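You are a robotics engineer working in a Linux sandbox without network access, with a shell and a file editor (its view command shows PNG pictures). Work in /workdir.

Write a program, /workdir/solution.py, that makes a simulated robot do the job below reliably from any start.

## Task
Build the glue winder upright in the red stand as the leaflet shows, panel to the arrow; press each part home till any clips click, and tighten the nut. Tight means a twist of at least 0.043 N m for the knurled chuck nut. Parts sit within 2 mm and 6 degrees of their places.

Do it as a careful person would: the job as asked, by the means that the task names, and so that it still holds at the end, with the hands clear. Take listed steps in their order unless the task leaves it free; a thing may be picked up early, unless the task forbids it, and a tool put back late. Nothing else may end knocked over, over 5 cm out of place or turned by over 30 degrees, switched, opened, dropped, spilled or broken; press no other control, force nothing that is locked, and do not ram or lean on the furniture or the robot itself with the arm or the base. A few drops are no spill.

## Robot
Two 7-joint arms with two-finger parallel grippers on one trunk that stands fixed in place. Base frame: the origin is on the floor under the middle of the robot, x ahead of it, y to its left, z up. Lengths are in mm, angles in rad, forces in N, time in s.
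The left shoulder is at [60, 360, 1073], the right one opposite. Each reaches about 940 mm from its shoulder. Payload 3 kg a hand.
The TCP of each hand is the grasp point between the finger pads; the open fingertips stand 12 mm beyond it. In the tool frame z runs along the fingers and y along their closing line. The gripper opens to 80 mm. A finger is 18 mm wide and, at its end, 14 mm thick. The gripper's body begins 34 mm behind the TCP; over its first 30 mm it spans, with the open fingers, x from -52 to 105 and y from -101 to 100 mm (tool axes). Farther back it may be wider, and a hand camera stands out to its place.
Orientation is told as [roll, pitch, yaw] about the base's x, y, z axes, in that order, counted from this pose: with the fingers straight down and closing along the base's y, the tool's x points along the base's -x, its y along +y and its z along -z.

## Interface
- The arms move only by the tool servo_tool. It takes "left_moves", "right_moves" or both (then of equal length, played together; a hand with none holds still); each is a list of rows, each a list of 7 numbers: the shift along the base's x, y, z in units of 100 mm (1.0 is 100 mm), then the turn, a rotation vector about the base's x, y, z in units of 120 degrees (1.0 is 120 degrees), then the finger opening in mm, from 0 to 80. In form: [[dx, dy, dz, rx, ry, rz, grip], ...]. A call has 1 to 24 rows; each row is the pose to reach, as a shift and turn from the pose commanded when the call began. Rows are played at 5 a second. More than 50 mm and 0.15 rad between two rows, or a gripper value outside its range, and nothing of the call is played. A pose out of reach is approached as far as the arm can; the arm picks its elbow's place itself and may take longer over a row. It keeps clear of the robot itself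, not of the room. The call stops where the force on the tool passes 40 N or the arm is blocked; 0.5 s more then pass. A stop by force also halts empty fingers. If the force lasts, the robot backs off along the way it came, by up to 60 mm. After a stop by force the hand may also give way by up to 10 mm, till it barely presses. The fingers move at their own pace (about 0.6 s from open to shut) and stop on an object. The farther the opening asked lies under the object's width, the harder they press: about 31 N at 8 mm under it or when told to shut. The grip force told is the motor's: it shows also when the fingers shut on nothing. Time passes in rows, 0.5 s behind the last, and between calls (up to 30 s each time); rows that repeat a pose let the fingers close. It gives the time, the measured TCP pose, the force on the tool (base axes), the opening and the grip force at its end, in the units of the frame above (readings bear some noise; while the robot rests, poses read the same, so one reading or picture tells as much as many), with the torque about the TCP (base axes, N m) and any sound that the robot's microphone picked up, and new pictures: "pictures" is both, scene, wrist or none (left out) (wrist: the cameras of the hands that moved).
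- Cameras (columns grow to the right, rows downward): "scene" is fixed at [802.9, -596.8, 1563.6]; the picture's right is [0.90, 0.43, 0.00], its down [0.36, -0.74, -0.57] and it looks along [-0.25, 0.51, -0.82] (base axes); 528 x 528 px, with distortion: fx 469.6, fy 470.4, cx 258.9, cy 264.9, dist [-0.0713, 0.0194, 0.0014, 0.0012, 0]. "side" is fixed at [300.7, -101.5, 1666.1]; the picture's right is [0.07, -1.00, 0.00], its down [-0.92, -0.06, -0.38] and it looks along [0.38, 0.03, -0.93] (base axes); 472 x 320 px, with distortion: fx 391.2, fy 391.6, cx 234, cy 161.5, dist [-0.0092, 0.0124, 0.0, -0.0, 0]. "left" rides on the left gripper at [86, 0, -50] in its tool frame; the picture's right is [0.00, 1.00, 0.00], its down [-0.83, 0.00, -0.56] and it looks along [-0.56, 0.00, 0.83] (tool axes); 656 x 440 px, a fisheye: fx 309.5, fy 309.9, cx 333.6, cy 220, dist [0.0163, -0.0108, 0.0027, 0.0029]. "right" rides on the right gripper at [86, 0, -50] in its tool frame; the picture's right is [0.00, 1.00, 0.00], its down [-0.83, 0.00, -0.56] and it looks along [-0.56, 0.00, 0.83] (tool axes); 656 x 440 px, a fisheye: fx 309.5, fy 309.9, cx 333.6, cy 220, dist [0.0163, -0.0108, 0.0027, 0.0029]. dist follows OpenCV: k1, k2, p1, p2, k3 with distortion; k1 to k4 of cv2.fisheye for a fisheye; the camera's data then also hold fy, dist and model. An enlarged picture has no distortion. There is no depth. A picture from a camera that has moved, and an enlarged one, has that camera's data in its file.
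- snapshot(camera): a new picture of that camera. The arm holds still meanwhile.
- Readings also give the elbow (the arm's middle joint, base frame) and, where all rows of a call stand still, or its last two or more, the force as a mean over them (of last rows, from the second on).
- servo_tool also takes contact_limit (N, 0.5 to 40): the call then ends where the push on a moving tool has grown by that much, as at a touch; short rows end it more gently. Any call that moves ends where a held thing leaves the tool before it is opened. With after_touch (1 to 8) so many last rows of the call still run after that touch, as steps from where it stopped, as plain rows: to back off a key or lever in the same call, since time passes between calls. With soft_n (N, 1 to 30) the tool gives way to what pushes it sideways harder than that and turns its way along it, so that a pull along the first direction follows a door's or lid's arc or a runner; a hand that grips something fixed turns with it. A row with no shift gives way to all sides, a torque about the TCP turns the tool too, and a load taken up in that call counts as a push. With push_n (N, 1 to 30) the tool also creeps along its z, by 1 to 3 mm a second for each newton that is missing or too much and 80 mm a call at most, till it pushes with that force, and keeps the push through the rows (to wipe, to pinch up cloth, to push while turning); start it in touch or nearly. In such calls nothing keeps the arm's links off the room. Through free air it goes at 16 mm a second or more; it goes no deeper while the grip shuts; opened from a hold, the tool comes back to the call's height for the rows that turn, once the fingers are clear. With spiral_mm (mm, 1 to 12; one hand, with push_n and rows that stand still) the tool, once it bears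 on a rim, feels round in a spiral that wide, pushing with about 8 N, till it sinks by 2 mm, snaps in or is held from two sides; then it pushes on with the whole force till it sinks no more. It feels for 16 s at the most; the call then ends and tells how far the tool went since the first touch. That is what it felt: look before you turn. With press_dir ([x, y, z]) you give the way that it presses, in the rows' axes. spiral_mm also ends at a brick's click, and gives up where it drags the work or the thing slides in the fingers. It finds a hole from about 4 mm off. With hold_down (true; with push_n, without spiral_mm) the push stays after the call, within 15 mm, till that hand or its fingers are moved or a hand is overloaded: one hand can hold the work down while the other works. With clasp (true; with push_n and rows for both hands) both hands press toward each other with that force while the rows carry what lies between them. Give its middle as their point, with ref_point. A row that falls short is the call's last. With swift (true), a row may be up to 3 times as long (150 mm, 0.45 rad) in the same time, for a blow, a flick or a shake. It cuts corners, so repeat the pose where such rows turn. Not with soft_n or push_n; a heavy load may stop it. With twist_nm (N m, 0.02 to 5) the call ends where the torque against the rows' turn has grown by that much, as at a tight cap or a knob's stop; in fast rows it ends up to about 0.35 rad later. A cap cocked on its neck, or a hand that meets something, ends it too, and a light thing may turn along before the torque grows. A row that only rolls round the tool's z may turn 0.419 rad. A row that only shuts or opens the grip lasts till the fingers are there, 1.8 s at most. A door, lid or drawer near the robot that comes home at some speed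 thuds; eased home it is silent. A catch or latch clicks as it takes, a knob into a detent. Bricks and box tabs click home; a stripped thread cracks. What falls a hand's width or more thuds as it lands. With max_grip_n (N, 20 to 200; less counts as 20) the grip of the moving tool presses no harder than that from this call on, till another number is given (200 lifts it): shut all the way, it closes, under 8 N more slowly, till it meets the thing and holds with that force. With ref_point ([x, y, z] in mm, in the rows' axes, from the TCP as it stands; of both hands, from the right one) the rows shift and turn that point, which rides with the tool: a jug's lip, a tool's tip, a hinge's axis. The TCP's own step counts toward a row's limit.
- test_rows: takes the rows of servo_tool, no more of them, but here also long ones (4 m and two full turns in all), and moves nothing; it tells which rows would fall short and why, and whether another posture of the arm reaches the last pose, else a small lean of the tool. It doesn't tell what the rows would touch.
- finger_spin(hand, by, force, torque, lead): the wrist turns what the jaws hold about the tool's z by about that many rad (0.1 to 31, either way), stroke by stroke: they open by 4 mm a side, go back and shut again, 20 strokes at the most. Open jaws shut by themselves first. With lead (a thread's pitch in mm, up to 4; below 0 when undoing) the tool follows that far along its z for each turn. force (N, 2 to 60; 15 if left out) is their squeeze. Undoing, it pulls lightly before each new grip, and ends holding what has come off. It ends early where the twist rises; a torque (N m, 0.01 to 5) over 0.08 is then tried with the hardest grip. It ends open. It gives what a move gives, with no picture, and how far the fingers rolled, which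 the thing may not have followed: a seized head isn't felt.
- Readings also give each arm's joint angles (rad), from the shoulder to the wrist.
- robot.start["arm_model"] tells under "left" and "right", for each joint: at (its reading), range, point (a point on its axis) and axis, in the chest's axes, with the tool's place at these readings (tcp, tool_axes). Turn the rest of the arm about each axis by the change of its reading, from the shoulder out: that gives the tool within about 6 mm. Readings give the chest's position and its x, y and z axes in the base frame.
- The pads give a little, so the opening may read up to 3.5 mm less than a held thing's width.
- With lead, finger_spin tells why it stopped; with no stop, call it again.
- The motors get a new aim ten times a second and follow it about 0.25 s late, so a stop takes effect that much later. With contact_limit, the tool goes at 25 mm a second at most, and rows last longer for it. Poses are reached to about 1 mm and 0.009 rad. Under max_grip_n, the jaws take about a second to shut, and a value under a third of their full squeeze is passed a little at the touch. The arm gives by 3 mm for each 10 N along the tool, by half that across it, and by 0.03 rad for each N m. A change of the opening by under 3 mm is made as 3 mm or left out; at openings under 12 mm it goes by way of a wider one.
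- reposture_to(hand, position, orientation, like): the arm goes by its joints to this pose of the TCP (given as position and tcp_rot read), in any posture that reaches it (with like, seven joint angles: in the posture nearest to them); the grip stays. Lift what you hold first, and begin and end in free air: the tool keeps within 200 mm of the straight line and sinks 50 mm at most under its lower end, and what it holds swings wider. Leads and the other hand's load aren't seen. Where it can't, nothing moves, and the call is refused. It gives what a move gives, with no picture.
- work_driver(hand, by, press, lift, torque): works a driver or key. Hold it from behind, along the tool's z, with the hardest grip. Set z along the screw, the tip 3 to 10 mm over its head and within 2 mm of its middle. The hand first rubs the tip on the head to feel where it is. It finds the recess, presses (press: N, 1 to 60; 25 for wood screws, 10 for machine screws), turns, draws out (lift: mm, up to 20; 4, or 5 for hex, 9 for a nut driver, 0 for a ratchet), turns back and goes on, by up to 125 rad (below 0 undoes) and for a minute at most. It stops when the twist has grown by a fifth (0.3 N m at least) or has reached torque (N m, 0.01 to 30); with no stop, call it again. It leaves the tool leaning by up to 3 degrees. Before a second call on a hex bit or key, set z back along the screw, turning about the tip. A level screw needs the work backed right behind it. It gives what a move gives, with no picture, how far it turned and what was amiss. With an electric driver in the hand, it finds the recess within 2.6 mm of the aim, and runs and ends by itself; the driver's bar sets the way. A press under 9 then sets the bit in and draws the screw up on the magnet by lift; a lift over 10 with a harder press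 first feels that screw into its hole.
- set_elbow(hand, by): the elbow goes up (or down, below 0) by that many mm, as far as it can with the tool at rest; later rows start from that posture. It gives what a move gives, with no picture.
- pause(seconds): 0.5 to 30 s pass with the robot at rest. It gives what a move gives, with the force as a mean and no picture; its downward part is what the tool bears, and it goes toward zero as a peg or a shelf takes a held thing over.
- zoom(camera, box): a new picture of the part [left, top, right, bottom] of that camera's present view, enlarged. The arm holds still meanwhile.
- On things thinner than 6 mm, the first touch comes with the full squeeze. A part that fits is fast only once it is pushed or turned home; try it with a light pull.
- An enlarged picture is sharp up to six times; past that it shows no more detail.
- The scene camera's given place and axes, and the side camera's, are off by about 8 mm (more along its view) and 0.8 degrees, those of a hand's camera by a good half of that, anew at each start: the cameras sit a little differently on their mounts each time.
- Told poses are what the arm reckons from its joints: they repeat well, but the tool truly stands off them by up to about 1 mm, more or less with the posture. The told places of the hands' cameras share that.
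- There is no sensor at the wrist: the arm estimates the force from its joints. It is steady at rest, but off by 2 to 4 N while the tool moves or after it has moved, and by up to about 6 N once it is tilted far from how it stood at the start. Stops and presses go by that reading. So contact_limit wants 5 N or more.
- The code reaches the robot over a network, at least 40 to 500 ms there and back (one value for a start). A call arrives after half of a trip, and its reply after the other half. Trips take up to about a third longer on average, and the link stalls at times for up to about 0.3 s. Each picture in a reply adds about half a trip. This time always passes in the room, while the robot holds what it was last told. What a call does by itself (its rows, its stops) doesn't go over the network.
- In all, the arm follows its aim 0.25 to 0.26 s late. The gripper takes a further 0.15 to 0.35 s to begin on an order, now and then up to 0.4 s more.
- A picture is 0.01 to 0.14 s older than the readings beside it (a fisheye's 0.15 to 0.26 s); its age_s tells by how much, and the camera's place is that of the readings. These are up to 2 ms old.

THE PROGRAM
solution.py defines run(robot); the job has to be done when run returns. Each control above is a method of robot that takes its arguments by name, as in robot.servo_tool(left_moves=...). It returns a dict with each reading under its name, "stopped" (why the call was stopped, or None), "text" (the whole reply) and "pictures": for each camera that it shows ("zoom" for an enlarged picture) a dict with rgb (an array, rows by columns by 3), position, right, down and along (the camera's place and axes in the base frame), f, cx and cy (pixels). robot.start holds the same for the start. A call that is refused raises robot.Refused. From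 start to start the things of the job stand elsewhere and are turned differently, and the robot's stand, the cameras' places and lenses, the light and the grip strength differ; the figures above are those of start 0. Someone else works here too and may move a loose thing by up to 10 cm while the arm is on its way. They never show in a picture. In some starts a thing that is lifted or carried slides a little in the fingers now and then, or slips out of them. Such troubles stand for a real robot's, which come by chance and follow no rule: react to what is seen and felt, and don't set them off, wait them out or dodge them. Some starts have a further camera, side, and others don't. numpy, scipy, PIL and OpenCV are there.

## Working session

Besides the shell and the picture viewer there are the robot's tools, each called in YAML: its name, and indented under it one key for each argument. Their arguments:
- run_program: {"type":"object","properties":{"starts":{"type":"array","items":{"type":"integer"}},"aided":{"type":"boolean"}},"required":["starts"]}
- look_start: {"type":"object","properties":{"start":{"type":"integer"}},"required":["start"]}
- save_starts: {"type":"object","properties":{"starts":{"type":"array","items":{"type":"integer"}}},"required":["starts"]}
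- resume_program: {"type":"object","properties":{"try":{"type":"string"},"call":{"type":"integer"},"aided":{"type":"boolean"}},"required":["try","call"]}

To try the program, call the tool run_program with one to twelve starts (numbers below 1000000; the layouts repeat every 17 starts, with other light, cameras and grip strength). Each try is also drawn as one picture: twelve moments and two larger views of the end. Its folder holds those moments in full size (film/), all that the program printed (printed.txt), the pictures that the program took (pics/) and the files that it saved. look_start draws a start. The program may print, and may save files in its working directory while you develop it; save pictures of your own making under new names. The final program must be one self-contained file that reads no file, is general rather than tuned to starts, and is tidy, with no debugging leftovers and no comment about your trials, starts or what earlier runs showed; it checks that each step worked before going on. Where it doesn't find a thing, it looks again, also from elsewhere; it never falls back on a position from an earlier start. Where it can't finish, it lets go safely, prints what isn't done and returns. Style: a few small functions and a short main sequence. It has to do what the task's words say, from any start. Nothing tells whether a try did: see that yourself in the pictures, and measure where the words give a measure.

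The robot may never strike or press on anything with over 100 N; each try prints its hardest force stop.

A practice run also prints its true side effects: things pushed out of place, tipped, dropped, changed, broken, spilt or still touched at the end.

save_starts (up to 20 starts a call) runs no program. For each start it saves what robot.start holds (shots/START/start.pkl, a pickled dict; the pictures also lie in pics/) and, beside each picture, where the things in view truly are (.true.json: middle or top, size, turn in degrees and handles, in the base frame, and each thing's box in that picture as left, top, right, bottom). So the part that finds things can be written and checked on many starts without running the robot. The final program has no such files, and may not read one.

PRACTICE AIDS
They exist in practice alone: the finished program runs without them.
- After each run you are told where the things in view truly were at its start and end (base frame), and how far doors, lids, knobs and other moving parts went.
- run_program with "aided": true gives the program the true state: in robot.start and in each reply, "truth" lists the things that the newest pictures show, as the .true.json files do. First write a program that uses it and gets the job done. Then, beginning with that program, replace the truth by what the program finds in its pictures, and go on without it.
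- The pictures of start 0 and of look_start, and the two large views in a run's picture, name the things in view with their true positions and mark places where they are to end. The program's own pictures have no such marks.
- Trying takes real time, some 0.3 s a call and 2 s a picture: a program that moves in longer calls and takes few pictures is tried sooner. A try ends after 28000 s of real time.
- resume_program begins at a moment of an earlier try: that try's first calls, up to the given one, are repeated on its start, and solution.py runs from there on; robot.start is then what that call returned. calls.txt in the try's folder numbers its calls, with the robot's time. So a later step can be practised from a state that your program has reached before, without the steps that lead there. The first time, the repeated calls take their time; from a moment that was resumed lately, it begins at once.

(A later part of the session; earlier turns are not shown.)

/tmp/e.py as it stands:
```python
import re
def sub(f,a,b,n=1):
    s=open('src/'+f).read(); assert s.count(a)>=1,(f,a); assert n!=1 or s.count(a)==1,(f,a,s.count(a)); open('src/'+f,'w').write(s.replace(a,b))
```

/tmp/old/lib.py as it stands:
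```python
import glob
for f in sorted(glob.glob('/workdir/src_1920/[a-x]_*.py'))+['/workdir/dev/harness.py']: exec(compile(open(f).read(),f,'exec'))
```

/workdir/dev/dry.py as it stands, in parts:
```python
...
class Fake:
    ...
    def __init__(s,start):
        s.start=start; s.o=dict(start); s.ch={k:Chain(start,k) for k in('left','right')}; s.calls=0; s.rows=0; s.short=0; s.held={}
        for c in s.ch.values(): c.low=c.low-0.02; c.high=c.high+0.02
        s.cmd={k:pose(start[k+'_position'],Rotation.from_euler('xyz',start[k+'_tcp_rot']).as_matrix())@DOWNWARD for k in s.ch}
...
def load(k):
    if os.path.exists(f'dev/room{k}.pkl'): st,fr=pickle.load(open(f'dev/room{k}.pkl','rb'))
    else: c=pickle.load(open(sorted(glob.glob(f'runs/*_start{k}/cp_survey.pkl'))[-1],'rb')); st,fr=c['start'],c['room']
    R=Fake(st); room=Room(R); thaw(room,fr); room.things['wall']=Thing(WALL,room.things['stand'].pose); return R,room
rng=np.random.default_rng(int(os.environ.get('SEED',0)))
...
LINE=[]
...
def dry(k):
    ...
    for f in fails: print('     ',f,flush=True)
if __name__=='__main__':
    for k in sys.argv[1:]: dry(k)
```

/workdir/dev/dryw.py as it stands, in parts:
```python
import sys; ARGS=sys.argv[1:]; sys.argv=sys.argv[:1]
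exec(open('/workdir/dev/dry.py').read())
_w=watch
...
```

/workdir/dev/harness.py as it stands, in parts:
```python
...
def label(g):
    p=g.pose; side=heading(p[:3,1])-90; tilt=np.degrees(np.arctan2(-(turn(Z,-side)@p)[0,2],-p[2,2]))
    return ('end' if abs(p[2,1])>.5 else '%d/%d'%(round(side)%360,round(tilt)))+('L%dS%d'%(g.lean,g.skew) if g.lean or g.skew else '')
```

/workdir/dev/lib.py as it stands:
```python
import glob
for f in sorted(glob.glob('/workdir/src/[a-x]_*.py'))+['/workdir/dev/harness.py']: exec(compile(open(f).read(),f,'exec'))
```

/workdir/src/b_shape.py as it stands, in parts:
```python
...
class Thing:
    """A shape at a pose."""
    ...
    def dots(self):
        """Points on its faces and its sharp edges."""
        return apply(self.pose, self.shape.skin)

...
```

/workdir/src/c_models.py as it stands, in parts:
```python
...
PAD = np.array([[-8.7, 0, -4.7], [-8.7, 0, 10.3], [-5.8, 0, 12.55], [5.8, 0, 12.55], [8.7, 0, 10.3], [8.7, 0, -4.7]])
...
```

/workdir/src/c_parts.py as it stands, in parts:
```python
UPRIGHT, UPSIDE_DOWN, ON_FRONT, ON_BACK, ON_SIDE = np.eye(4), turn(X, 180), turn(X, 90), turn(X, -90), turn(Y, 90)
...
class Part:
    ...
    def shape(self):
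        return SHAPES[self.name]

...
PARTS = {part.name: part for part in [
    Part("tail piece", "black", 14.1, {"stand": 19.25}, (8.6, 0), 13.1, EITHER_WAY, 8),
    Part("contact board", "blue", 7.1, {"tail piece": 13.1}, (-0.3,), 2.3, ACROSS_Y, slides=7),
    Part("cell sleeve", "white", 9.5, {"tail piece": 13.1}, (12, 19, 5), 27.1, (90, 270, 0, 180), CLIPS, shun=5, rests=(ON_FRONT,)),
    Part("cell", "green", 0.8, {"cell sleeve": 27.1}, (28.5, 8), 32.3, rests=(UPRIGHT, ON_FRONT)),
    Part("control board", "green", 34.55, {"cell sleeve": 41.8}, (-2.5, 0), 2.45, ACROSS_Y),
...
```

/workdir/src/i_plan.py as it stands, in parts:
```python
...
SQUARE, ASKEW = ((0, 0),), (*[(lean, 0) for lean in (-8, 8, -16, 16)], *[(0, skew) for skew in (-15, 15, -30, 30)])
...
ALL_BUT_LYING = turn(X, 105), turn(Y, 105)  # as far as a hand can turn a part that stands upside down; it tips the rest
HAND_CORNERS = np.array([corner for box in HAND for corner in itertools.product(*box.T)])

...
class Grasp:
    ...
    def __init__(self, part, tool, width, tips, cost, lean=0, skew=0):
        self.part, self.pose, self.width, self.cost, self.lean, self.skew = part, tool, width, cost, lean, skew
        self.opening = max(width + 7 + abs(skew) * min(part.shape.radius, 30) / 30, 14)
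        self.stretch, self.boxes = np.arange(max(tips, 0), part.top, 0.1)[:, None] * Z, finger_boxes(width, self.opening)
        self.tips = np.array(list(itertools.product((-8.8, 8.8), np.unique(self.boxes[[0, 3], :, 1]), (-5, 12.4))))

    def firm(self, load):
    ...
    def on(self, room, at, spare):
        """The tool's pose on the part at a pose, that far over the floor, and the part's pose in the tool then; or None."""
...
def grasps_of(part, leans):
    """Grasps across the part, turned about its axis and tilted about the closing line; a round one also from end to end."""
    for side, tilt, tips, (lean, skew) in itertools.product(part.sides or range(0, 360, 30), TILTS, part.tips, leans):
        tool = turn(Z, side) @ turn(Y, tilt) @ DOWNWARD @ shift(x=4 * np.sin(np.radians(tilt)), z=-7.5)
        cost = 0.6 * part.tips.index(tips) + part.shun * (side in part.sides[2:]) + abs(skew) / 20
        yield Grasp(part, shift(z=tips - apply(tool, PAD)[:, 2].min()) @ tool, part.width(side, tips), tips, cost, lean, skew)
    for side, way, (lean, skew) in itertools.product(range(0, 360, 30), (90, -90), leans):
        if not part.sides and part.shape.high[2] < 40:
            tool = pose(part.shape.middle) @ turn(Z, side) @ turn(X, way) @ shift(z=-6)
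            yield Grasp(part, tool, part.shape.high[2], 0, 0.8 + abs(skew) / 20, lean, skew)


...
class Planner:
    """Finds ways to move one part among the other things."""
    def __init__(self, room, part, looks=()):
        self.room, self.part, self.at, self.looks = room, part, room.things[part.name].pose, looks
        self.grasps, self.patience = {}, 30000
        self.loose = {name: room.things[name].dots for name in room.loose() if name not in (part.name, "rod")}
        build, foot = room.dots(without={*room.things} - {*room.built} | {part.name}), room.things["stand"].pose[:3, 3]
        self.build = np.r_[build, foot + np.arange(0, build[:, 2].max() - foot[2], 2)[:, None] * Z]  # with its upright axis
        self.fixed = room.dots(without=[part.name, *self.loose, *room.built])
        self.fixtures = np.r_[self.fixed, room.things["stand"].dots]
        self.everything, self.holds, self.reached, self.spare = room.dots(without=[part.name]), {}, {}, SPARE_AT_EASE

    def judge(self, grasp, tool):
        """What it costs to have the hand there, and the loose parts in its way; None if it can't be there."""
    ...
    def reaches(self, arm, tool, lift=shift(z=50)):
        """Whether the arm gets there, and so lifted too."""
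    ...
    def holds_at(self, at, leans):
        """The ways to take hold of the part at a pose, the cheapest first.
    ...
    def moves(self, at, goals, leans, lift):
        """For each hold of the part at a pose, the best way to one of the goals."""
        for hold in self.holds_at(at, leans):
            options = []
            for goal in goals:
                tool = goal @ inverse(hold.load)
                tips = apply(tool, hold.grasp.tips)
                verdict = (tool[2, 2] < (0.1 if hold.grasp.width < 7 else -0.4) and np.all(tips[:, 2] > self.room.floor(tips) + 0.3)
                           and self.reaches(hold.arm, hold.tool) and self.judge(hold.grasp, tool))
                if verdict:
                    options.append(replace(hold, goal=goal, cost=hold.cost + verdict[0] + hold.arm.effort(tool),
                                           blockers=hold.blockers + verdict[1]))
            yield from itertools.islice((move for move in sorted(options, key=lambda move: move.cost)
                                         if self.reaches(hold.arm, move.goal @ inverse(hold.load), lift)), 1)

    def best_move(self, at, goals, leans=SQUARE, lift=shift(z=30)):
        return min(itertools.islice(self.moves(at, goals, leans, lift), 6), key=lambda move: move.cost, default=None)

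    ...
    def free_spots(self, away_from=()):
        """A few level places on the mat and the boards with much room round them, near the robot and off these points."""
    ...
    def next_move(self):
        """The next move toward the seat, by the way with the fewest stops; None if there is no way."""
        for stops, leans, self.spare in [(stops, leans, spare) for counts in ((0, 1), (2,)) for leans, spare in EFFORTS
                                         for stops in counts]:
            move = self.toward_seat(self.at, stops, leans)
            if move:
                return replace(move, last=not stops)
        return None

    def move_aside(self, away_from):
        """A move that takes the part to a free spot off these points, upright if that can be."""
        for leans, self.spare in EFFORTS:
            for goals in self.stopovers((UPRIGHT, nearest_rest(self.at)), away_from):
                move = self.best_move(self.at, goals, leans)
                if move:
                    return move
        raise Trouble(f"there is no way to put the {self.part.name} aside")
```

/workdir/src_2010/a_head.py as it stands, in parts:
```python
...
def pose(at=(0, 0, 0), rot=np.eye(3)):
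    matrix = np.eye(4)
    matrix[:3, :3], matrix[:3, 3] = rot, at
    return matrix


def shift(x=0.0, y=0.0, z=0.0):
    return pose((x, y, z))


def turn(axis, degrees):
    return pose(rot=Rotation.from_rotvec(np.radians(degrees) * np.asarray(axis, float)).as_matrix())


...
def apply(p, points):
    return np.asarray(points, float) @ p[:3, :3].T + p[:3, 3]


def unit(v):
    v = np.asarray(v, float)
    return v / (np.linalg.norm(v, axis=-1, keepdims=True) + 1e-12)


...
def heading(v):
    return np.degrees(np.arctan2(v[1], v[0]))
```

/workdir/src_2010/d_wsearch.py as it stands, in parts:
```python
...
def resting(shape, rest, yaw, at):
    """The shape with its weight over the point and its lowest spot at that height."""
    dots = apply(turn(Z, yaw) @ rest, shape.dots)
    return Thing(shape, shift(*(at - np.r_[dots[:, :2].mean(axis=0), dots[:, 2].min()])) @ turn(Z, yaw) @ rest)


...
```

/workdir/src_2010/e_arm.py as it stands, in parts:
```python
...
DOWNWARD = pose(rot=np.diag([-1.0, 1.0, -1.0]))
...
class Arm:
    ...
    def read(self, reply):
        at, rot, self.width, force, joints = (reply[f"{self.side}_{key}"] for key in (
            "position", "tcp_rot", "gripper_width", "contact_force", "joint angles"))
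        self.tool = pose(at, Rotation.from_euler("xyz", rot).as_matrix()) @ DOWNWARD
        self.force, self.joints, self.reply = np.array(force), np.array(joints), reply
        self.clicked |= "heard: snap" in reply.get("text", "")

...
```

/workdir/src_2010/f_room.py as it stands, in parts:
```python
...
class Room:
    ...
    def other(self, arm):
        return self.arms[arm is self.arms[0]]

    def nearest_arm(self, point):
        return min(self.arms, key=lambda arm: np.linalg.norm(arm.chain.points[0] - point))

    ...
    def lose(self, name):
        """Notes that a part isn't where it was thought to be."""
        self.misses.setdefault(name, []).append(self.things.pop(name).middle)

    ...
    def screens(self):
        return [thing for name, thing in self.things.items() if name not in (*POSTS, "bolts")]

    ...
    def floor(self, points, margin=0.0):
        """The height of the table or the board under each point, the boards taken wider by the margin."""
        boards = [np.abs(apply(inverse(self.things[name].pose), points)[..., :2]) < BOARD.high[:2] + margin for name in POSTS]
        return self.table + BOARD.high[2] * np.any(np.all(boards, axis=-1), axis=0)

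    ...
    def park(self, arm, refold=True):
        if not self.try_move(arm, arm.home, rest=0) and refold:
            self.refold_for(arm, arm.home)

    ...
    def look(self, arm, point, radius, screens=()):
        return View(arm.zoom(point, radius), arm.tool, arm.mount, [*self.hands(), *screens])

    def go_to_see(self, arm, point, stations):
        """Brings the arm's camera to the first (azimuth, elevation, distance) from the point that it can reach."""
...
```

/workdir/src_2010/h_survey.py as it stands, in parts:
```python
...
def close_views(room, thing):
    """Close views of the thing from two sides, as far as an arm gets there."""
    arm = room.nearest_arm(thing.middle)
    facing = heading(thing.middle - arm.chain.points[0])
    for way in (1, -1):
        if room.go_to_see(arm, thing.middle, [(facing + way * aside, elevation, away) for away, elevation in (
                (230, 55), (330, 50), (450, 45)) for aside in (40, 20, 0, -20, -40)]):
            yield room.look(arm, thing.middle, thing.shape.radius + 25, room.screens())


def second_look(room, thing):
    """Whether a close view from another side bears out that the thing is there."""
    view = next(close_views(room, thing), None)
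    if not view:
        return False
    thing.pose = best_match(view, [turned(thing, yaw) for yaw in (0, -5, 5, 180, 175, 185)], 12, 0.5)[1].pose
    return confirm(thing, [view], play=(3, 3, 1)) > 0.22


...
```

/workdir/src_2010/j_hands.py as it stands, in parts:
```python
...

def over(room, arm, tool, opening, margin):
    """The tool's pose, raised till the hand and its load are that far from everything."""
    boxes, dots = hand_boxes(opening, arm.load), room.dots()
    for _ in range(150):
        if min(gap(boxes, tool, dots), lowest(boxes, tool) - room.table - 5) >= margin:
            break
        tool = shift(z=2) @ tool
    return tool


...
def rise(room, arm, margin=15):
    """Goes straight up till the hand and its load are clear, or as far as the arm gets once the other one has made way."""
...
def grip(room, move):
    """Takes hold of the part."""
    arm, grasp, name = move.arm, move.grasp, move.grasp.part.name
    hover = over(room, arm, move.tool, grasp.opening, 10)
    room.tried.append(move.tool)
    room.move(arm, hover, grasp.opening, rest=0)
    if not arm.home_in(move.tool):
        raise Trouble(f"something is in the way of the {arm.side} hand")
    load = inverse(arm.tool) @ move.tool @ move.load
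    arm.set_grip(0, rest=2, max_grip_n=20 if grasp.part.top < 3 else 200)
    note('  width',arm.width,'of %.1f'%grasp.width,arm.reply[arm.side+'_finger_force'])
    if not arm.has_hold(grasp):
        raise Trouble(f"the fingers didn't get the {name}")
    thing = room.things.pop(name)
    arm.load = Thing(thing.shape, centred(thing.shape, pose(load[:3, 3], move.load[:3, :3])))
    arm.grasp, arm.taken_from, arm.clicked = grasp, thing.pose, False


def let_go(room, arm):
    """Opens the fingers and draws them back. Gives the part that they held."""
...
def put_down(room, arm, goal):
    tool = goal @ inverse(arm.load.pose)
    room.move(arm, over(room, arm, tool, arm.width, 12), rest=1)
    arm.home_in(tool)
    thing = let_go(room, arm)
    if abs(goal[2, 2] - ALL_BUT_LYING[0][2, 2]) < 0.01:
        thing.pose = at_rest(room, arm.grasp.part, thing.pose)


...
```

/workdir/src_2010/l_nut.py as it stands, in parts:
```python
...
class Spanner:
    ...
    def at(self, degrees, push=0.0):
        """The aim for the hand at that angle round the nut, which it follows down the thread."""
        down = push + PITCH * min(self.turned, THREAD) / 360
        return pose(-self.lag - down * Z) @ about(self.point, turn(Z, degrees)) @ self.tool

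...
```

```bash
cd /workdir; cat > /tmp/ed.py <<'E'
exec(open('/tmp/e.py').read())
sub('h_survey.py','''    arm = room.nearest_arm(thing.middle)
    facing = heading(thing.middle - arm.chain.points[0])
    for way in (1, -1):
        if room.go_to_see(arm, thing.middle, [(facing + way * aside, elevation, away) for away, elevation in (
                (230, 55), (330, 50), (450, 45)) for aside in (40, 20, 0, -20, -40)]):
            yield room.look(arm, thing.middle, thing.shape.radius + 25, room.screens())
''','''    nearest = room.nearest_arm(thing.middle)
    for way in (1, -1):
        for arm in (nearest, room.other(nearest)):
            facing = heading(thing.middle - arm.chain.points[0])
            room.park(room.other(arm))
            if room.go_to_see(arm, thing.middle, [(facing + way * aside, elevation, away) for away, elevation in (
                    (230, 55), (260, 70), (330, 50), (450, 45)) for aside in (40, 20, 0, -20, -40)]):
                yield room.look(arm, thing.middle, thing.shape.radius + 25, room.screens())
                break
''')
sub('h_survey.py','''    """Whether a close view from another side bears out that the thing is there."""
    view = next(close_views(room, thing), None)
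    if not view:
        return False
''','''    """Whether a close view from another side, if one can be had, bears out that the thing is there."""
    view = next(close_views(room, thing), None)
    if not view:
        return True
''')
sub('j_hands.py','''def over(room, arm, tool, opening, margin):
    """The tool's pose, raised till''','''def over(room, arm, tool, opening, margin, way=Z):
    """The tool's pose, raised that way till''')
sub('j_hands.py','''        tool = shift(z=2) @ tool
    return tool''','''        tool = pose(2 * way) @ tool
    return tool''')
sub('j_hands.py','''    """Takes hold of the part."""
    arm, grasp, name = move.arm, move.grasp, move.grasp.part.name
    hover = over(room, arm, move.tool, grasp.opening, 10)
''','''    """Takes hold of the part. The fingers come down along its sides, also where it lies aslant."""
    arm, grasp, name = move.arm, move.grasp, move.grasp.part.name
    across = (room.things[name].pose @ grasp.pose)[:3, 1]
    hover = over(room, arm, move.tool, grasp.opening, 10, unit(Z - across[2] * across))
''')
sub('j_hands.py','''    thing = let_go(room, arm)
    if abs(goal''','''    thing = let_go(room, arm)
    if thing.dots[:, 2].min() > room.table + 15:
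        room.lose(arm.grasp.part.name)
    elif abs(goal''')
sub('i_plan.py','''HAND_CORNERS =''','''FALLS = (0, 20), (30, 30), (60, 40), (75, 40), (60, 80)  # leans and heights from which a part falls upright
HAND_CORNERS =''')
sub('i_plan.py','''        self.grasps, self.patience = {}, 30000
''','''        self.grasps, self.patience, self.may_lie_level = {}, 30000, False
''')
sub('i_plan.py','''                verdict = (tool[2, 2] < (0.1 if hold.grasp.width < 7 else -0.4) and np.all(tips[:, 2] > self.room.floor(tips) + 0.3)
                           and self.reaches(hold.arm, hold.tool) and self.judge(hold.grasp, tool))
''','''                verdict = (tool[2, 2] < (0.1 if self.may_lie_level or hold.grasp.width < 7 else -0.4)
                           and np.all(tips[:, 2] > self.room.floor(tips) + 0.3)
                           and self.reaches(hold.arm, hold.tool) and self.judge(hold.grasp, tool))
''')
sub('i_plan.py','''                return replace(move, last=not stops)
        return None
''','''                return replace(move, last=not stops)
        return self.turn_over() if self.at[2, 2] < 0.9 else None

    def turn_over(self):
        """A move for a part that no hand can set upright: it is turned in the air and falls the rest of the way."""
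        self.patience, self.may_lie_level = 30000, True
        for (lean, height), spot in itertools.product(FALLS, self.free_spots()[:3]):
            move = self.best_move(self.at, [resting(self.part.shape, turn(axis, lean), yaw, spot + height * Z).pose
                                            for axis in (X, Y) for yaw in range(0, 360, 30)])
            if move:
                return move
        return None
''')
E
python3 /tmp/ed.py; cat > /tmp/t4.py <<'E'
import sys; args=sys.argv[1:]; sys.argv=sys.argv[:1]
exec(open('dev/dry.py').read().split("\nfor k in")[0].split("\nif __name__")[0])
k=args[0]
for n,rn in [a.split(':') for a in args[1:]]:
    part=PARTS[n]; rest=dict(down=UPSIDE_DOWN,front=ON_FRONT,side=ON_SIDE)[rn]
    R,room=load(k); LINE.clear()
    for m,p in PARTS.items():
        if m==n: break
        room.things[m]=Thing(p.shape,room.things[p.base].pose@shift(z=p.seat)); room.built.append(m)
    spots=Planner(room,part).free_spots(); spot=spots[rng.integers(len(spots))]
    room.things[n]=resting(part.shape,rest,rng.uniform(0,360),spot); t0=time.time()
    mv=Planner(room,part).next_move()
    res=None
    if mv:
        res=(mv.arm.side,label(mv.grasp),'lean %.0f'%np.degrees(np.arccos(mv.goal[2,2])),'low %.0f'%(apply(mv.goal,part.shape.skin)[:,2].min()-room.table),mv.blockers,'%.0fs'%(time.time()-t0))
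        try: grip(room,mv); rise(room,mv.arm); put_down(room,mv.arm,mv.goal)
        except Trouble as e: res+=(str(e),)
    print(k,n,rn,res,n in room.things,'short',R.short,flush=True)
E
tail -n +60 dev/dry.py; (timeout 200 python3 /tmp/t4.py 36 "contact board:down" "nose piece:down" bearing:down bearing:front rod:front & timeout 200 python3 /tmp/t4.py 22 "control board:down" collet:down collet:front "nose piece:front" "contact board:down"; wait)
```

```text
    if part.name=='rod' and 'nut' in room.built and LEAN[0]: LEAN[0]=0; thing.pose=thing.pose@turn(Z,a:=rng.uniform(0,360))@turn(X,5.5)@turn(Z,-a)
    arm.clicked=part.has_clips and not os.environ.get('NOCLICK')
    return .6
_ms=make_sure
def make_sure(room,arm,part): arm.clicked=not os.environ.get('NOCLICK'); return _ms(room,arm,part)
def dry(k):
    R,room=load(k); LINE.clear(); t00=time.time(); fails=[]; LEAN[0]=1
    for n,step,a in [('clear',clear_round_stand,()),*[(n,build_in,(p,)) for n,p in PARTS.items()],('tighten',tighten,()),('stand_rod',stand_rod,()),('withdraw',withdraw,())]:
        t0=time.time()
        try:
            if a and n not in room.things: raise Trouble('missing')
            step(room,*a)
        except Trouble as e:
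            fails.append(f'!! {n}: {e} '+'/'.join(f.name for f in traceback.extract_tb(e.__traceback__)[1:]))
            if os.environ.get('STOP'): globals().update(room=room,R=R); raise
            for x in room.arms: x.load=None; R.held.clear(); R.put(x.side,x.home,x.chain.reach(x.home)); x.read(R.o); x.aim=x.tool
        if a:
            part=a[0]; room.things[n]=Thing(part.shape,room.things[part.base].pose@shift(z=part.seat))
            if n not in room.built: room.built.append(n)
            if n=='rod': room.things[n].pose=room.things[n].pose@turn(Z,b:=rng.uniform(0,360))@turn(X,7)@turn(Z,-b)
        if time.time()-t0>8: LINE.append('(%.0fs)'%(time.time()-t0))
    print(k,'L%d'%(int(k)%17),' '.join(l for l in LINE if os.environ.get('ALL') or not l.endswith('/0')),'| calls',R.calls,'sim %.0f'%(R.rows/5),'short',R.short,getattr(R,'where',''),'rep',getattr(R,'rep',0),'cpu %.0f'%(time.time()-t00),flush=True)
    for f in fails: print('     ',f,flush=True)
if __name__=='__main__':
    for k in sys.argv[1:]: dry(k)
36 contact board down None True short 0
22 control board down None True short 0
36 nose piece down None True short 0
36 bearing down None True short 0
22 collet down None True short 0
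22 collet front ('left', '90/90', 'lean 0', 'low 133', [], '0s') False short 0
22 nose piece front ('left', '270/-50', 'lean 0', 'low 106', [], '0s') False short 0
22 contact board down None True short 0
36 bearing front ('left', '90/75', 'lean 30', 'low 35', [], '19s') False short 0
36 rod front ('right', '90/90', 'lean 0', 'low 128', [], '0s') False short 0
```

```bash
cd /workdir; cat > /tmp/t5.py <<'E'
import sys; args=sys.argv[1:]; sys.argv=sys.argv[:1]
exec(open('dev/dry.py').read().split("\nif __name__")[0])
for n in ('contact board','control board','nose piece','bearing','collet'):
    part=PARTS[n]; R,room=load('36')
    spots=Planner(room,part).free_spots(); spot=spots[0]
    room.things[n]=resting(part.shape,UPSIDE_DOWN,20,spot); t0=time.time()
    p=Planner(room,part); holds=p.holds_at(p.at,SQUARE)
    print(n,sorted({label(h.grasp).split('/')[-1] for h in holds}),len(holds))
    g=[(label(x),x.on(room,p.at,.7) is not None) for x in p.grasps[SQUARE] if label(x).startswith('0/')]
    print('  on:',[l for l,ok in g if ok])
    t0=time.time(); print('  ',p.turn_over() is not None,p.patience,time.time()-t0)
E
timeout 250 python3 /tmp/t5.py
```

```text
contact board ['180'] 4
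  on: ['0/180']
   False 30000 0.03241443634033203
control board ['180'] 8
  on: ['0/180', '0/180']
   False 30000 0.04340529441833496
nose piece ['180'] 8
  on: ['0/180']
   False 30000 0.043013811111450195
bearing ['180'] 24
  on: ['0/180']
   False 30000 0.08806657791137695
collet ['-165', '165', '180'] 34
  on: ['0/165']
   False 29712 0.1638016700744629
```

```bash
cd /workdir; cat > /tmp/ed.py <<'E'
exec(open('/tmp/e.py').read())
sub('i_plan.py','''        self.tips = np.array(list(itertools.product((-8.8, 8.8), np.unique(self.boxes[[0, 3], :, 1]), (-5, 12.4))))
''','''        corners = PAD[:, ::2] if tool[2, 2] > 0.8 else itertools.product((-8.8, 8.8), (-5, 12.4))  # no margin if upside down
        self.tips = np.array([(x, y, z) for x, z in corners for y in np.unique(self.boxes[[0, 3], :, 1])])
''')
sub('i_plan.py','''        tool = turn(Z, side) @ turn(Y, tilt) @ DOWNWARD @ shift(x=4 * np.sin(np.radians(tilt)), z=-7.5)
''','''        to_corner = (4 if abs(tilt) < 150 else -5) * np.sin(np.radians(tilt))
        tool = turn(Z, side) @ turn(Y, tilt) @ DOWNWARD @ shift(x=to_corner, z=-7.5)
''')
sub('i_plan.py','(0, 20), (30, 30), (60, 40), (75, 40), (60, 80)','(0, 20), (30, 30), (60, 40), (75, 35), (75, 50)')
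E
python3 /tmp/ed.py; timeout 250 python3 /tmp/t5.py; (timeout 200 python3 /tmp/t4.py 36 "contact board:down" "nose piece:down" bearing:down  & timeout 200 python3 /tmp/t4.py 22 "control board:down" collet:down "contact board:down" "contact board:side"; wait)
```

```text
contact board ['-150', '-165', '150', '165', '180'] 20
  on: ['0/-165', '0/-150', '0/150', '0/165', '0/180']
   True 29856 0.13798880577087402
control board ['-150', '150', '180'] 24
  on: ['0/-150', '0/-150', '0/150', '0/150', '0/180', '0/180']
   True 29808 0.1369948387145996
nose piece ['-150', '-165', '150', '165', '180'] 38
  on: ['0/-165', '0/-150', '0/150', '0/165', '0/180']
   True 29676 0.2590162754058838
bearing ['-150', '-165', '150', '165', '180'] 114
  on: ['0/-165', '0/-150', '0/150', '0/165', '0/180']
   True 28908 0.615131139755249
collet ['-150', '-165', '150', '165', '180'] 86
  on: ['0/165']
   False 26976 0.660102367401123
22 control board down ('left', '180/150', 'lean 105', 'low 5', [], '0s') True short 0
36 contact board down ('right', '180/150L0S15', 'lean 105', 'low 5', ['control board'], '1s') True short 0
36 nose piece down ('left', '180/150', 'lean 105', 'low 5', [], '0s') True short 0
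22 collet down None True short 0
22 contact board down ('left', '180/150', 'lean 105', 'low 5', ['motor'], '1s') True short 0
22 contact board side ('left', '0/-40', 'lean 0', 'low 28', ['cell'], '1s') False short 0
36 bearing down ('left', '180/150', 'lean 75', 'low 40', [], '8s') False short 0
```

```bash
cd /workdir; wc -l src/*.py; cat src/i_plan.py
```

```text
    78 src/a_head.py
   153 src/b_shape.py
    97 src/c_models.py
    84 src/c_parts.py
   244 src/d_vision.py
    69 src/d_wsearch.py
   188 src/e_arm.py
   199 src/f_room.py
   157 src/h_survey.py
   230 src/i_plan.py
   172 src/j_hands.py
   234 src/k_build.py
   127 src/l_nut.py
    84 src/x_main.py
  2116 total


# ---------------------------------------------------------------- choosing grasps

TILTS = sorted({*range(-165, 181, 15), -50, -40, 40, 50})
SQUARE, ASKEW = ((0, 0),), (*[(lean, 0) for lean in (-8, 8, -16, 16)], *[(0, skew) for skew in (-15, 15, -30, 30)])
EFFORTS = list(itertools.product((SQUARE, ASKEW), (SPARE_AT_EASE, SPARE_AT_LEAST)))
ALL_BUT_LYING = turn(X, 105), turn(Y, 105)  # as far as a hand can turn a part that stands upside down; it tips the rest
FALLS = (0, 20), (30, 30), (60, 40), (75, 35), (75, 50)  # leans and heights from which a part falls upright
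HAND_CORNERS = np.array([corner for box in HAND for corner in itertools.product(*box.T)])


def nearest_rest(at):
    return max((UPRIGHT, UPSIDE_DOWN, ON_FRONT, ON_BACK, ON_SIDE, inverse(ON_SIDE)), key=lambda rest: rest[2, :3] @ at[2, :3])


def at_rest(room, part, at):
    """The pose into which the part tips when it is let go just over the floor."""
    up, middle = at[:3, :3] @ nearest_rest(at)[2, :3], apply(at, part.shape.middle)
    at = about(middle, turn(unit(np.cross(up, Z)), np.degrees(np.arccos(min(up[2], 1))))) @ at
    return shift(z=room.floor(middle) - apply(at, part.shape.skin)[:, 2].min()) @ at


def centred(shape, load):
    """The pose in the tool, shifted to the middle between the fingers."""
    return shift(y=-apply(load, shape.middle)[1]) @ load


class Grasp:
    """A way to hold a part, given by the tool's pose on it and the height from which on the pads bear.

    Where room is short the hand leans to one side or is skewed about the vertical; the part follows as the fingers close."""

    def __init__(self, part, tool, width, tips, cost, lean=0, skew=0):
        self.part, self.pose, self.width, self.cost, self.lean, self.skew = part, tool, width, cost, lean, skew
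        self.opening = max(width + 7 + abs(skew) * min(part.shape.radius, 30) / 30, 14)
        self.stretch, self.boxes = np.arange(max(tips, 0), part.top, 0.1)[:, None] * Z, finger_boxes(width, self.opening)
        corners = PAD[:, ::2] if tool[2, 2] > 0.8 else itertools.product((-8.8, 8.8), (-5, 12.4))  # no margin if upside down
        self.tips = np.array([(x, y, z) for x, z in corners for y in np.unique(self.boxes[[0, 3], :, 1])])

    def firm(self, load):
        """Whether the pads cover enough of the part's axis when it has this pose in the tool."""
        x, _, z = np.abs(apply(load, self.stretch) - 4 * Z).T
        return np.sum((x < 7.5) & (z < 8.6) & (0.78 * x + z < 13)) >= min(0.6 * len(x), 40)

    def on(self, room, at, spare):
        """The tool's pose on the part at a pose, that far over the floor, and the part's pose in the tool then; or None."""
        tool = at @ self.pose
        if abs(tool[2, 1]) > 0.35 or tool[2, 2] > -0.4:
            return None
        leaning = about(apply(tool, 7.5 * Z), turn(Z, self.skew) @ turn(unit(np.cross(tool[:3, 1], Z)), self.lean))
        tips = apply(leaning @ tool, self.tips)
        tool = shift(z=max(0.0, spare - np.min(tips[:, 2] - room.floor(tips, 1.5)))) @ leaning @ tool
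        load = centred(self.part.shape, inverse(tool) @ leaning @ at)
        return (tool, load) if self.firm(load) else None


def grasps_of(part, leans):
    """Grasps across the part, turned about its axis and tilted about the closing line; a round one also from end to end."""
    for side, tilt, tips, (lean, skew) in itertools.product(part.sides or range(0, 360, 30), TILTS, part.tips, leans):
        to_corner = (4 if abs(tilt) < 150 else -5) * np.sin(np.radians(tilt))
        tool = turn(Z, side) @ turn(Y, tilt) @ DOWNWARD @ shift(x=to_corner, z=-7.5)
        cost = 0.6 * part.tips.index(tips) + part.shun * (side in part.sides[2:]) + abs(skew) / 20
        yield Grasp(part, shift(z=tips - apply(tool, PAD)[:, 2].min()) @ tool, part.width(side, tips), tips, cost, lean, skew)
    for side, way, (lean, skew) in itertools.product(range(0, 360, 30), (90, -90), leans):
        if not part.sides and part.shape.high[2] < 40:
            tool = pose(part.shape.middle) @ turn(Z, side) @ turn(X, way) @ shift(z=-6)
            yield Grasp(part, tool, part.shape.high[2], 0, 0.8 + abs(skew) / 20, lean, skew)


@dataclass(eq=False)
class Move:
    """One grasp that takes a part to a goal, with what it costs and the loose parts that are in its way."""
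    arm: Arm
    grasp: Grasp
    tool: np.ndarray
    load: np.ndarray
    cost: float
    blockers: list
    goal: np.ndarray = None
    last: bool = False  # whether the goal is in the build


class Planner:
    """Finds ways to move one part among the other things."""

    def __init__(self, room, part, looks=()):
        self.room, self.part, self.at, self.looks = room, part, room.things[part.name].pose, looks
        self.grasps, self.patience, self.may_lie_level = {}, 30000, False
        self.loose = {name: room.things[name].dots for name in room.loose() if name not in (part.name, "rod")}
        build, foot = room.dots(without={*room.things} - {*room.built} | {part.name}), room.things["stand"].pose[:3, 3]
        self.build = np.r_[build, foot + np.arange(0, build[:, 2].max() - foot[2], 2)[:, None] * Z]  # with its upright axis
        self.fixed = room.dots(without=[part.name, *self.loose, *room.built])
        self.fixtures = np.r_[self.fixed, room.things["stand"].dots]
        self.everything, self.holds, self.reached, self.spare = room.dots(without=[part.name]), {}, {}, SPARE_AT_EASE

    def judge(self, grasp, tool):
        """What it costs to have the hand there, and the loose parts in its way; None if it can't be there."""
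        self.patience -= 1
        corners = apply(tool, HAND_CORNERS)
        headroom = np.min(corners[:, 2] - self.room.floor(corners, 15))
        if (self.patience < 0 or headroom < 4 or gap(HAND, tool, self.fixed) < 6 or (off := gap(HAND, tool, self.build)) < 5
                or gap(grasp.boxes, tool, self.build) < 0.1 or gap(grasp.boxes, tool, self.fixed) < 0.4):
            return None
        gaps = {name: min(gap(grasp.boxes, tool, dots), gap(HAND, tool, dots) - 2)
                for name, dots in self.loose.items() if np.abs(dots[0] - tool[:3, 3]).max() < 220}
        blockers = [name for name in gaps if gaps[name] < 2]
        tight = min([10, headroom, off / 2.5, *[each for each in gaps.values() if each >= 2]])
        return 1.5 * np.arccos(np.clip(-tool[2, 2], -1, 1)) + 3 / tight + 6 * len(blockers), blockers

    def reaches(self, arm, tool, lift=shift(z=50)):
        """Whether the arm gets there, and so lifted too."""
        key = arm.side, lift.tobytes(), self.spare.sum(), tool.round(1).tobytes()
        if key not in self.reached:
            joints = arm.chain.reach(tool, self.spare)
            self.reached[key] = (joints is not None and self.room.links_leeway(arm, joints, self.everything) > 0
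                                 and arm.chain.solve(lift @ tool, joints, SPARE_AT_LEAST / 2) is not None)
        return self.reached[key]

    def holds_at(self, at, leans):
        """The ways to take hold of the part at a pose, the cheapest first.

        The move for which the last look was taken counts as cheaper, and after two looks its arm keeps the task.
        A hold that has come to nothing counts as dearer, and isn't tried a third time."""
        key, dots = (at.tobytes(), leans), apply(at, self.part.shape.dots)
        if leans not in self.grasps:
            self.grasps[leans] = list(grasps_of(self.part, leans))
        if key not in self.holds:
            spare = 0.7 + min(0.0, np.min(dots[:, 2] - self.room.floor(dots, -2))) if at is self.at else 1.1
            holds, arms = [], [self.looks[-1].arm] if at is self.at and len(self.looks) > 1 else self.room.arms
            for grasp in self.grasps[leans]:
                tool, load = grasp.on(self.room, at, spare) or (None, None)
                verdict = tool is not None and gap(HAND, tool, dots) > 4 and self.judge(grasp, tool)
                if verdict and grasp.skew and cKDTree(apply(tool @ load, self.part.shape.dots)).query(
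                        self.everything, distance_upper_bound=2)[0].min() < 2:
                    continue
                tries = verdict and sum(distance(tool, each) < 8 and angle(tool, each) < 14 for each in self.room.tried)
                if verdict and tries < 2:
                    cost = grasp.cost + verdict[0] + 5 * abs(tool[2, 1]) + 3 * tries + 3 / np.clip(gap(grasp.boxes, tool, self.fixtures), 0.5, 10)
                    for arm in arms:
                        begun = any(look.arm is arm and angle(look.tool, tool) < 20 for look in self.looks[-1:])
                        holds.append(Move(arm, grasp, tool, load, cost + arm.effort(tool) - 0.7 * begun, verdict[1]))
            self.holds[key] = sorted(holds, key=lambda hold: hold.cost)
        return self.holds[key]

    def moves(self, at, goals, leans, lift):
        """For each hold of the part at a pose, the best way to one of the goals."""
        for hold in self.holds_at(at, leans):
            options = []
            for goal in goals:
                tool = goal @ inverse(hold.load)
                tips = apply(tool, hold.grasp.tips)
                verdict = (tool[2, 2] < (0.1 if self.may_lie_level or hold.grasp.width < 7 else -0.4)
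                           and np.all(tips[:, 2] > self.room.floor(tips) + 0.3)
                           and self.reaches(hold.arm, hold.tool) and self.judge(hold.grasp, tool))
                if verdict:
                    options.append(replace(hold, goal=goal, cost=hold.cost + verdict[0] + hold.arm.effort(tool),
                                           blockers=hold.blockers + verdict[1]))
            yield from itertools.islice((move for move in sorted(options, key=lambda move: move.cost)
                                         if self.reaches(hold.arm, move.goal @ inverse(hold.load), lift)), 1)

    def best_move(self, at, goals, leans=SQUARE, lift=shift(z=30)):
        return min(itertools.islice(self.moves(at, goals, leans, lift), 6), key=lambda move: move.cost, default=None)

    def seats(self):
        """The poses in the build that are right for the part."""
        spins = (0,) if self.part.name == "housing" else (0, 180) if self.part.sides else range(0, 360, 30)
        seat = self.room.things[self.part.base].pose @ shift(z=self.part.seat + self.part.slides)
        return [seat @ turn(Z, spin) for spin in spins]

    def free_spots(self, away_from=()):
        """A few level places on the mat and the boards with much room round them, near the robot and off these points."""
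        grid = apply(self.room.things["stand"].pose, list(itertools.product(range(-230, 231, 10), range(-170, 101, 10), [0])))
        crowd = np.r_[self.everything[self.everything[:, 2] < self.room.table + 100], np.reshape(away_from, (-1, 3))]
        space, size = cKDTree(crowd[:, :2]).query(grid[:, :2])[0], np.linalg.norm(self.part.shape.high[:2]) + 3
        near = np.min([np.linalg.norm(grid - arm.chain.points[0], axis=1) for arm in self.room.arms], axis=0)
        good = (space > self.part.shape.radius + 8) & (self.room.floor(grid, size) == self.room.floor(grid, -size))
        spots = []
        for spot in grid[good][np.argsort((np.abs(near - 620) / 6 - np.minimum(space, 80))[good])]:
            if len(spots) < 5 and all(np.linalg.norm(spot - other) > 60 for other in spots):
                spots.append(np.r_[spot[:2], self.room.floor(spot)])
        return spots

    def stopovers(self, rests, away_from=()):
        """Poses at free spots in which the part lies flat, in lists by rest and spot."""
        for rest, spot in itertools.product(rests, self.free_spots(away_from)):
            things = [resting(self.part.shape, rest, yaw, spot) for yaw in range(0, 360, 30)]
            yield [thing.pose for thing in things
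                   if np.all(self.room.floor(thing.dots, 3) == spot[2]) and np.all(self.room.floor(thing.dots, -3) == spot[2])]

    def toward_seat(self, at, stops, leans=SQUARE):
        """The first move of a way into the build on which the part is put down so many times, or None."""
        if not stops:
            seats, top = self.seats(), self.room.things[list(self.part.gates)[0]]
            return self.best_move(at, seats, leans, top.pose @ shift(z=top.shape.high[2] + 20) @ inverse(seats[0]))
        lying = ALL_BUT_LYING if at[2, 2] < -0.7 else () if at[2, 2] > 0.7 else (nearest_rest(at),)
        for goals in self.stopovers((UPRIGHT, *lying)):
            moves = [move for move in (self.best_move(at, [goal], leans) for goal in goals) if move]
            for move in sorted(moves, key=lambda move: move.cost):
                if self.toward_seat(at_rest(self.room, self.part, move.goal), stops - 1):
                    return move
        return None

    def next_move(self):
        """The next move toward the seat, by the way with the fewest stops; None if there is no way."""
        for stops, leans, self.spare in [(stops, leans, spare) for counts in ((0, 1), (2,)) for leans, spare in EFFORTS
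                                         for stops in counts]:
            move = self.toward_seat(self.at, stops, leans)
            if move:
                return replace(move, last=not stops)
        return self.turn_over() if self.at[2, 2] < 0.9 else None

    def turn_over(self):
        """A move for a part that no hand can set upright: it is turned in the air and falls the rest of the way."""
        self.patience, self.may_lie_level = 30000, True
        for (lean, height), spot in itertools.product(FALLS, self.free_spots()[:3]):
            move = self.best_move(self.at, [resting(self.part.shape, turn(axis, lean), yaw, spot + height * Z).pose
                                            for axis in (X, Y) for yaw in range(0, 360, 30)])
            if move:
                return move
        return None

    def move_aside(self, away_from):
        """A move that takes the part to a free spot off these points, upright if that can be."""
        for leans, self.spare in EFFORTS:
            for goals in self.stopovers((UPRIGHT, nearest_rest(self.at)), away_from):
                move = self.best_move(self.at, goals, leans)
                if move:
                    return move
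        raise Trouble(f"there is no way to put the {self.part.name} aside")
```

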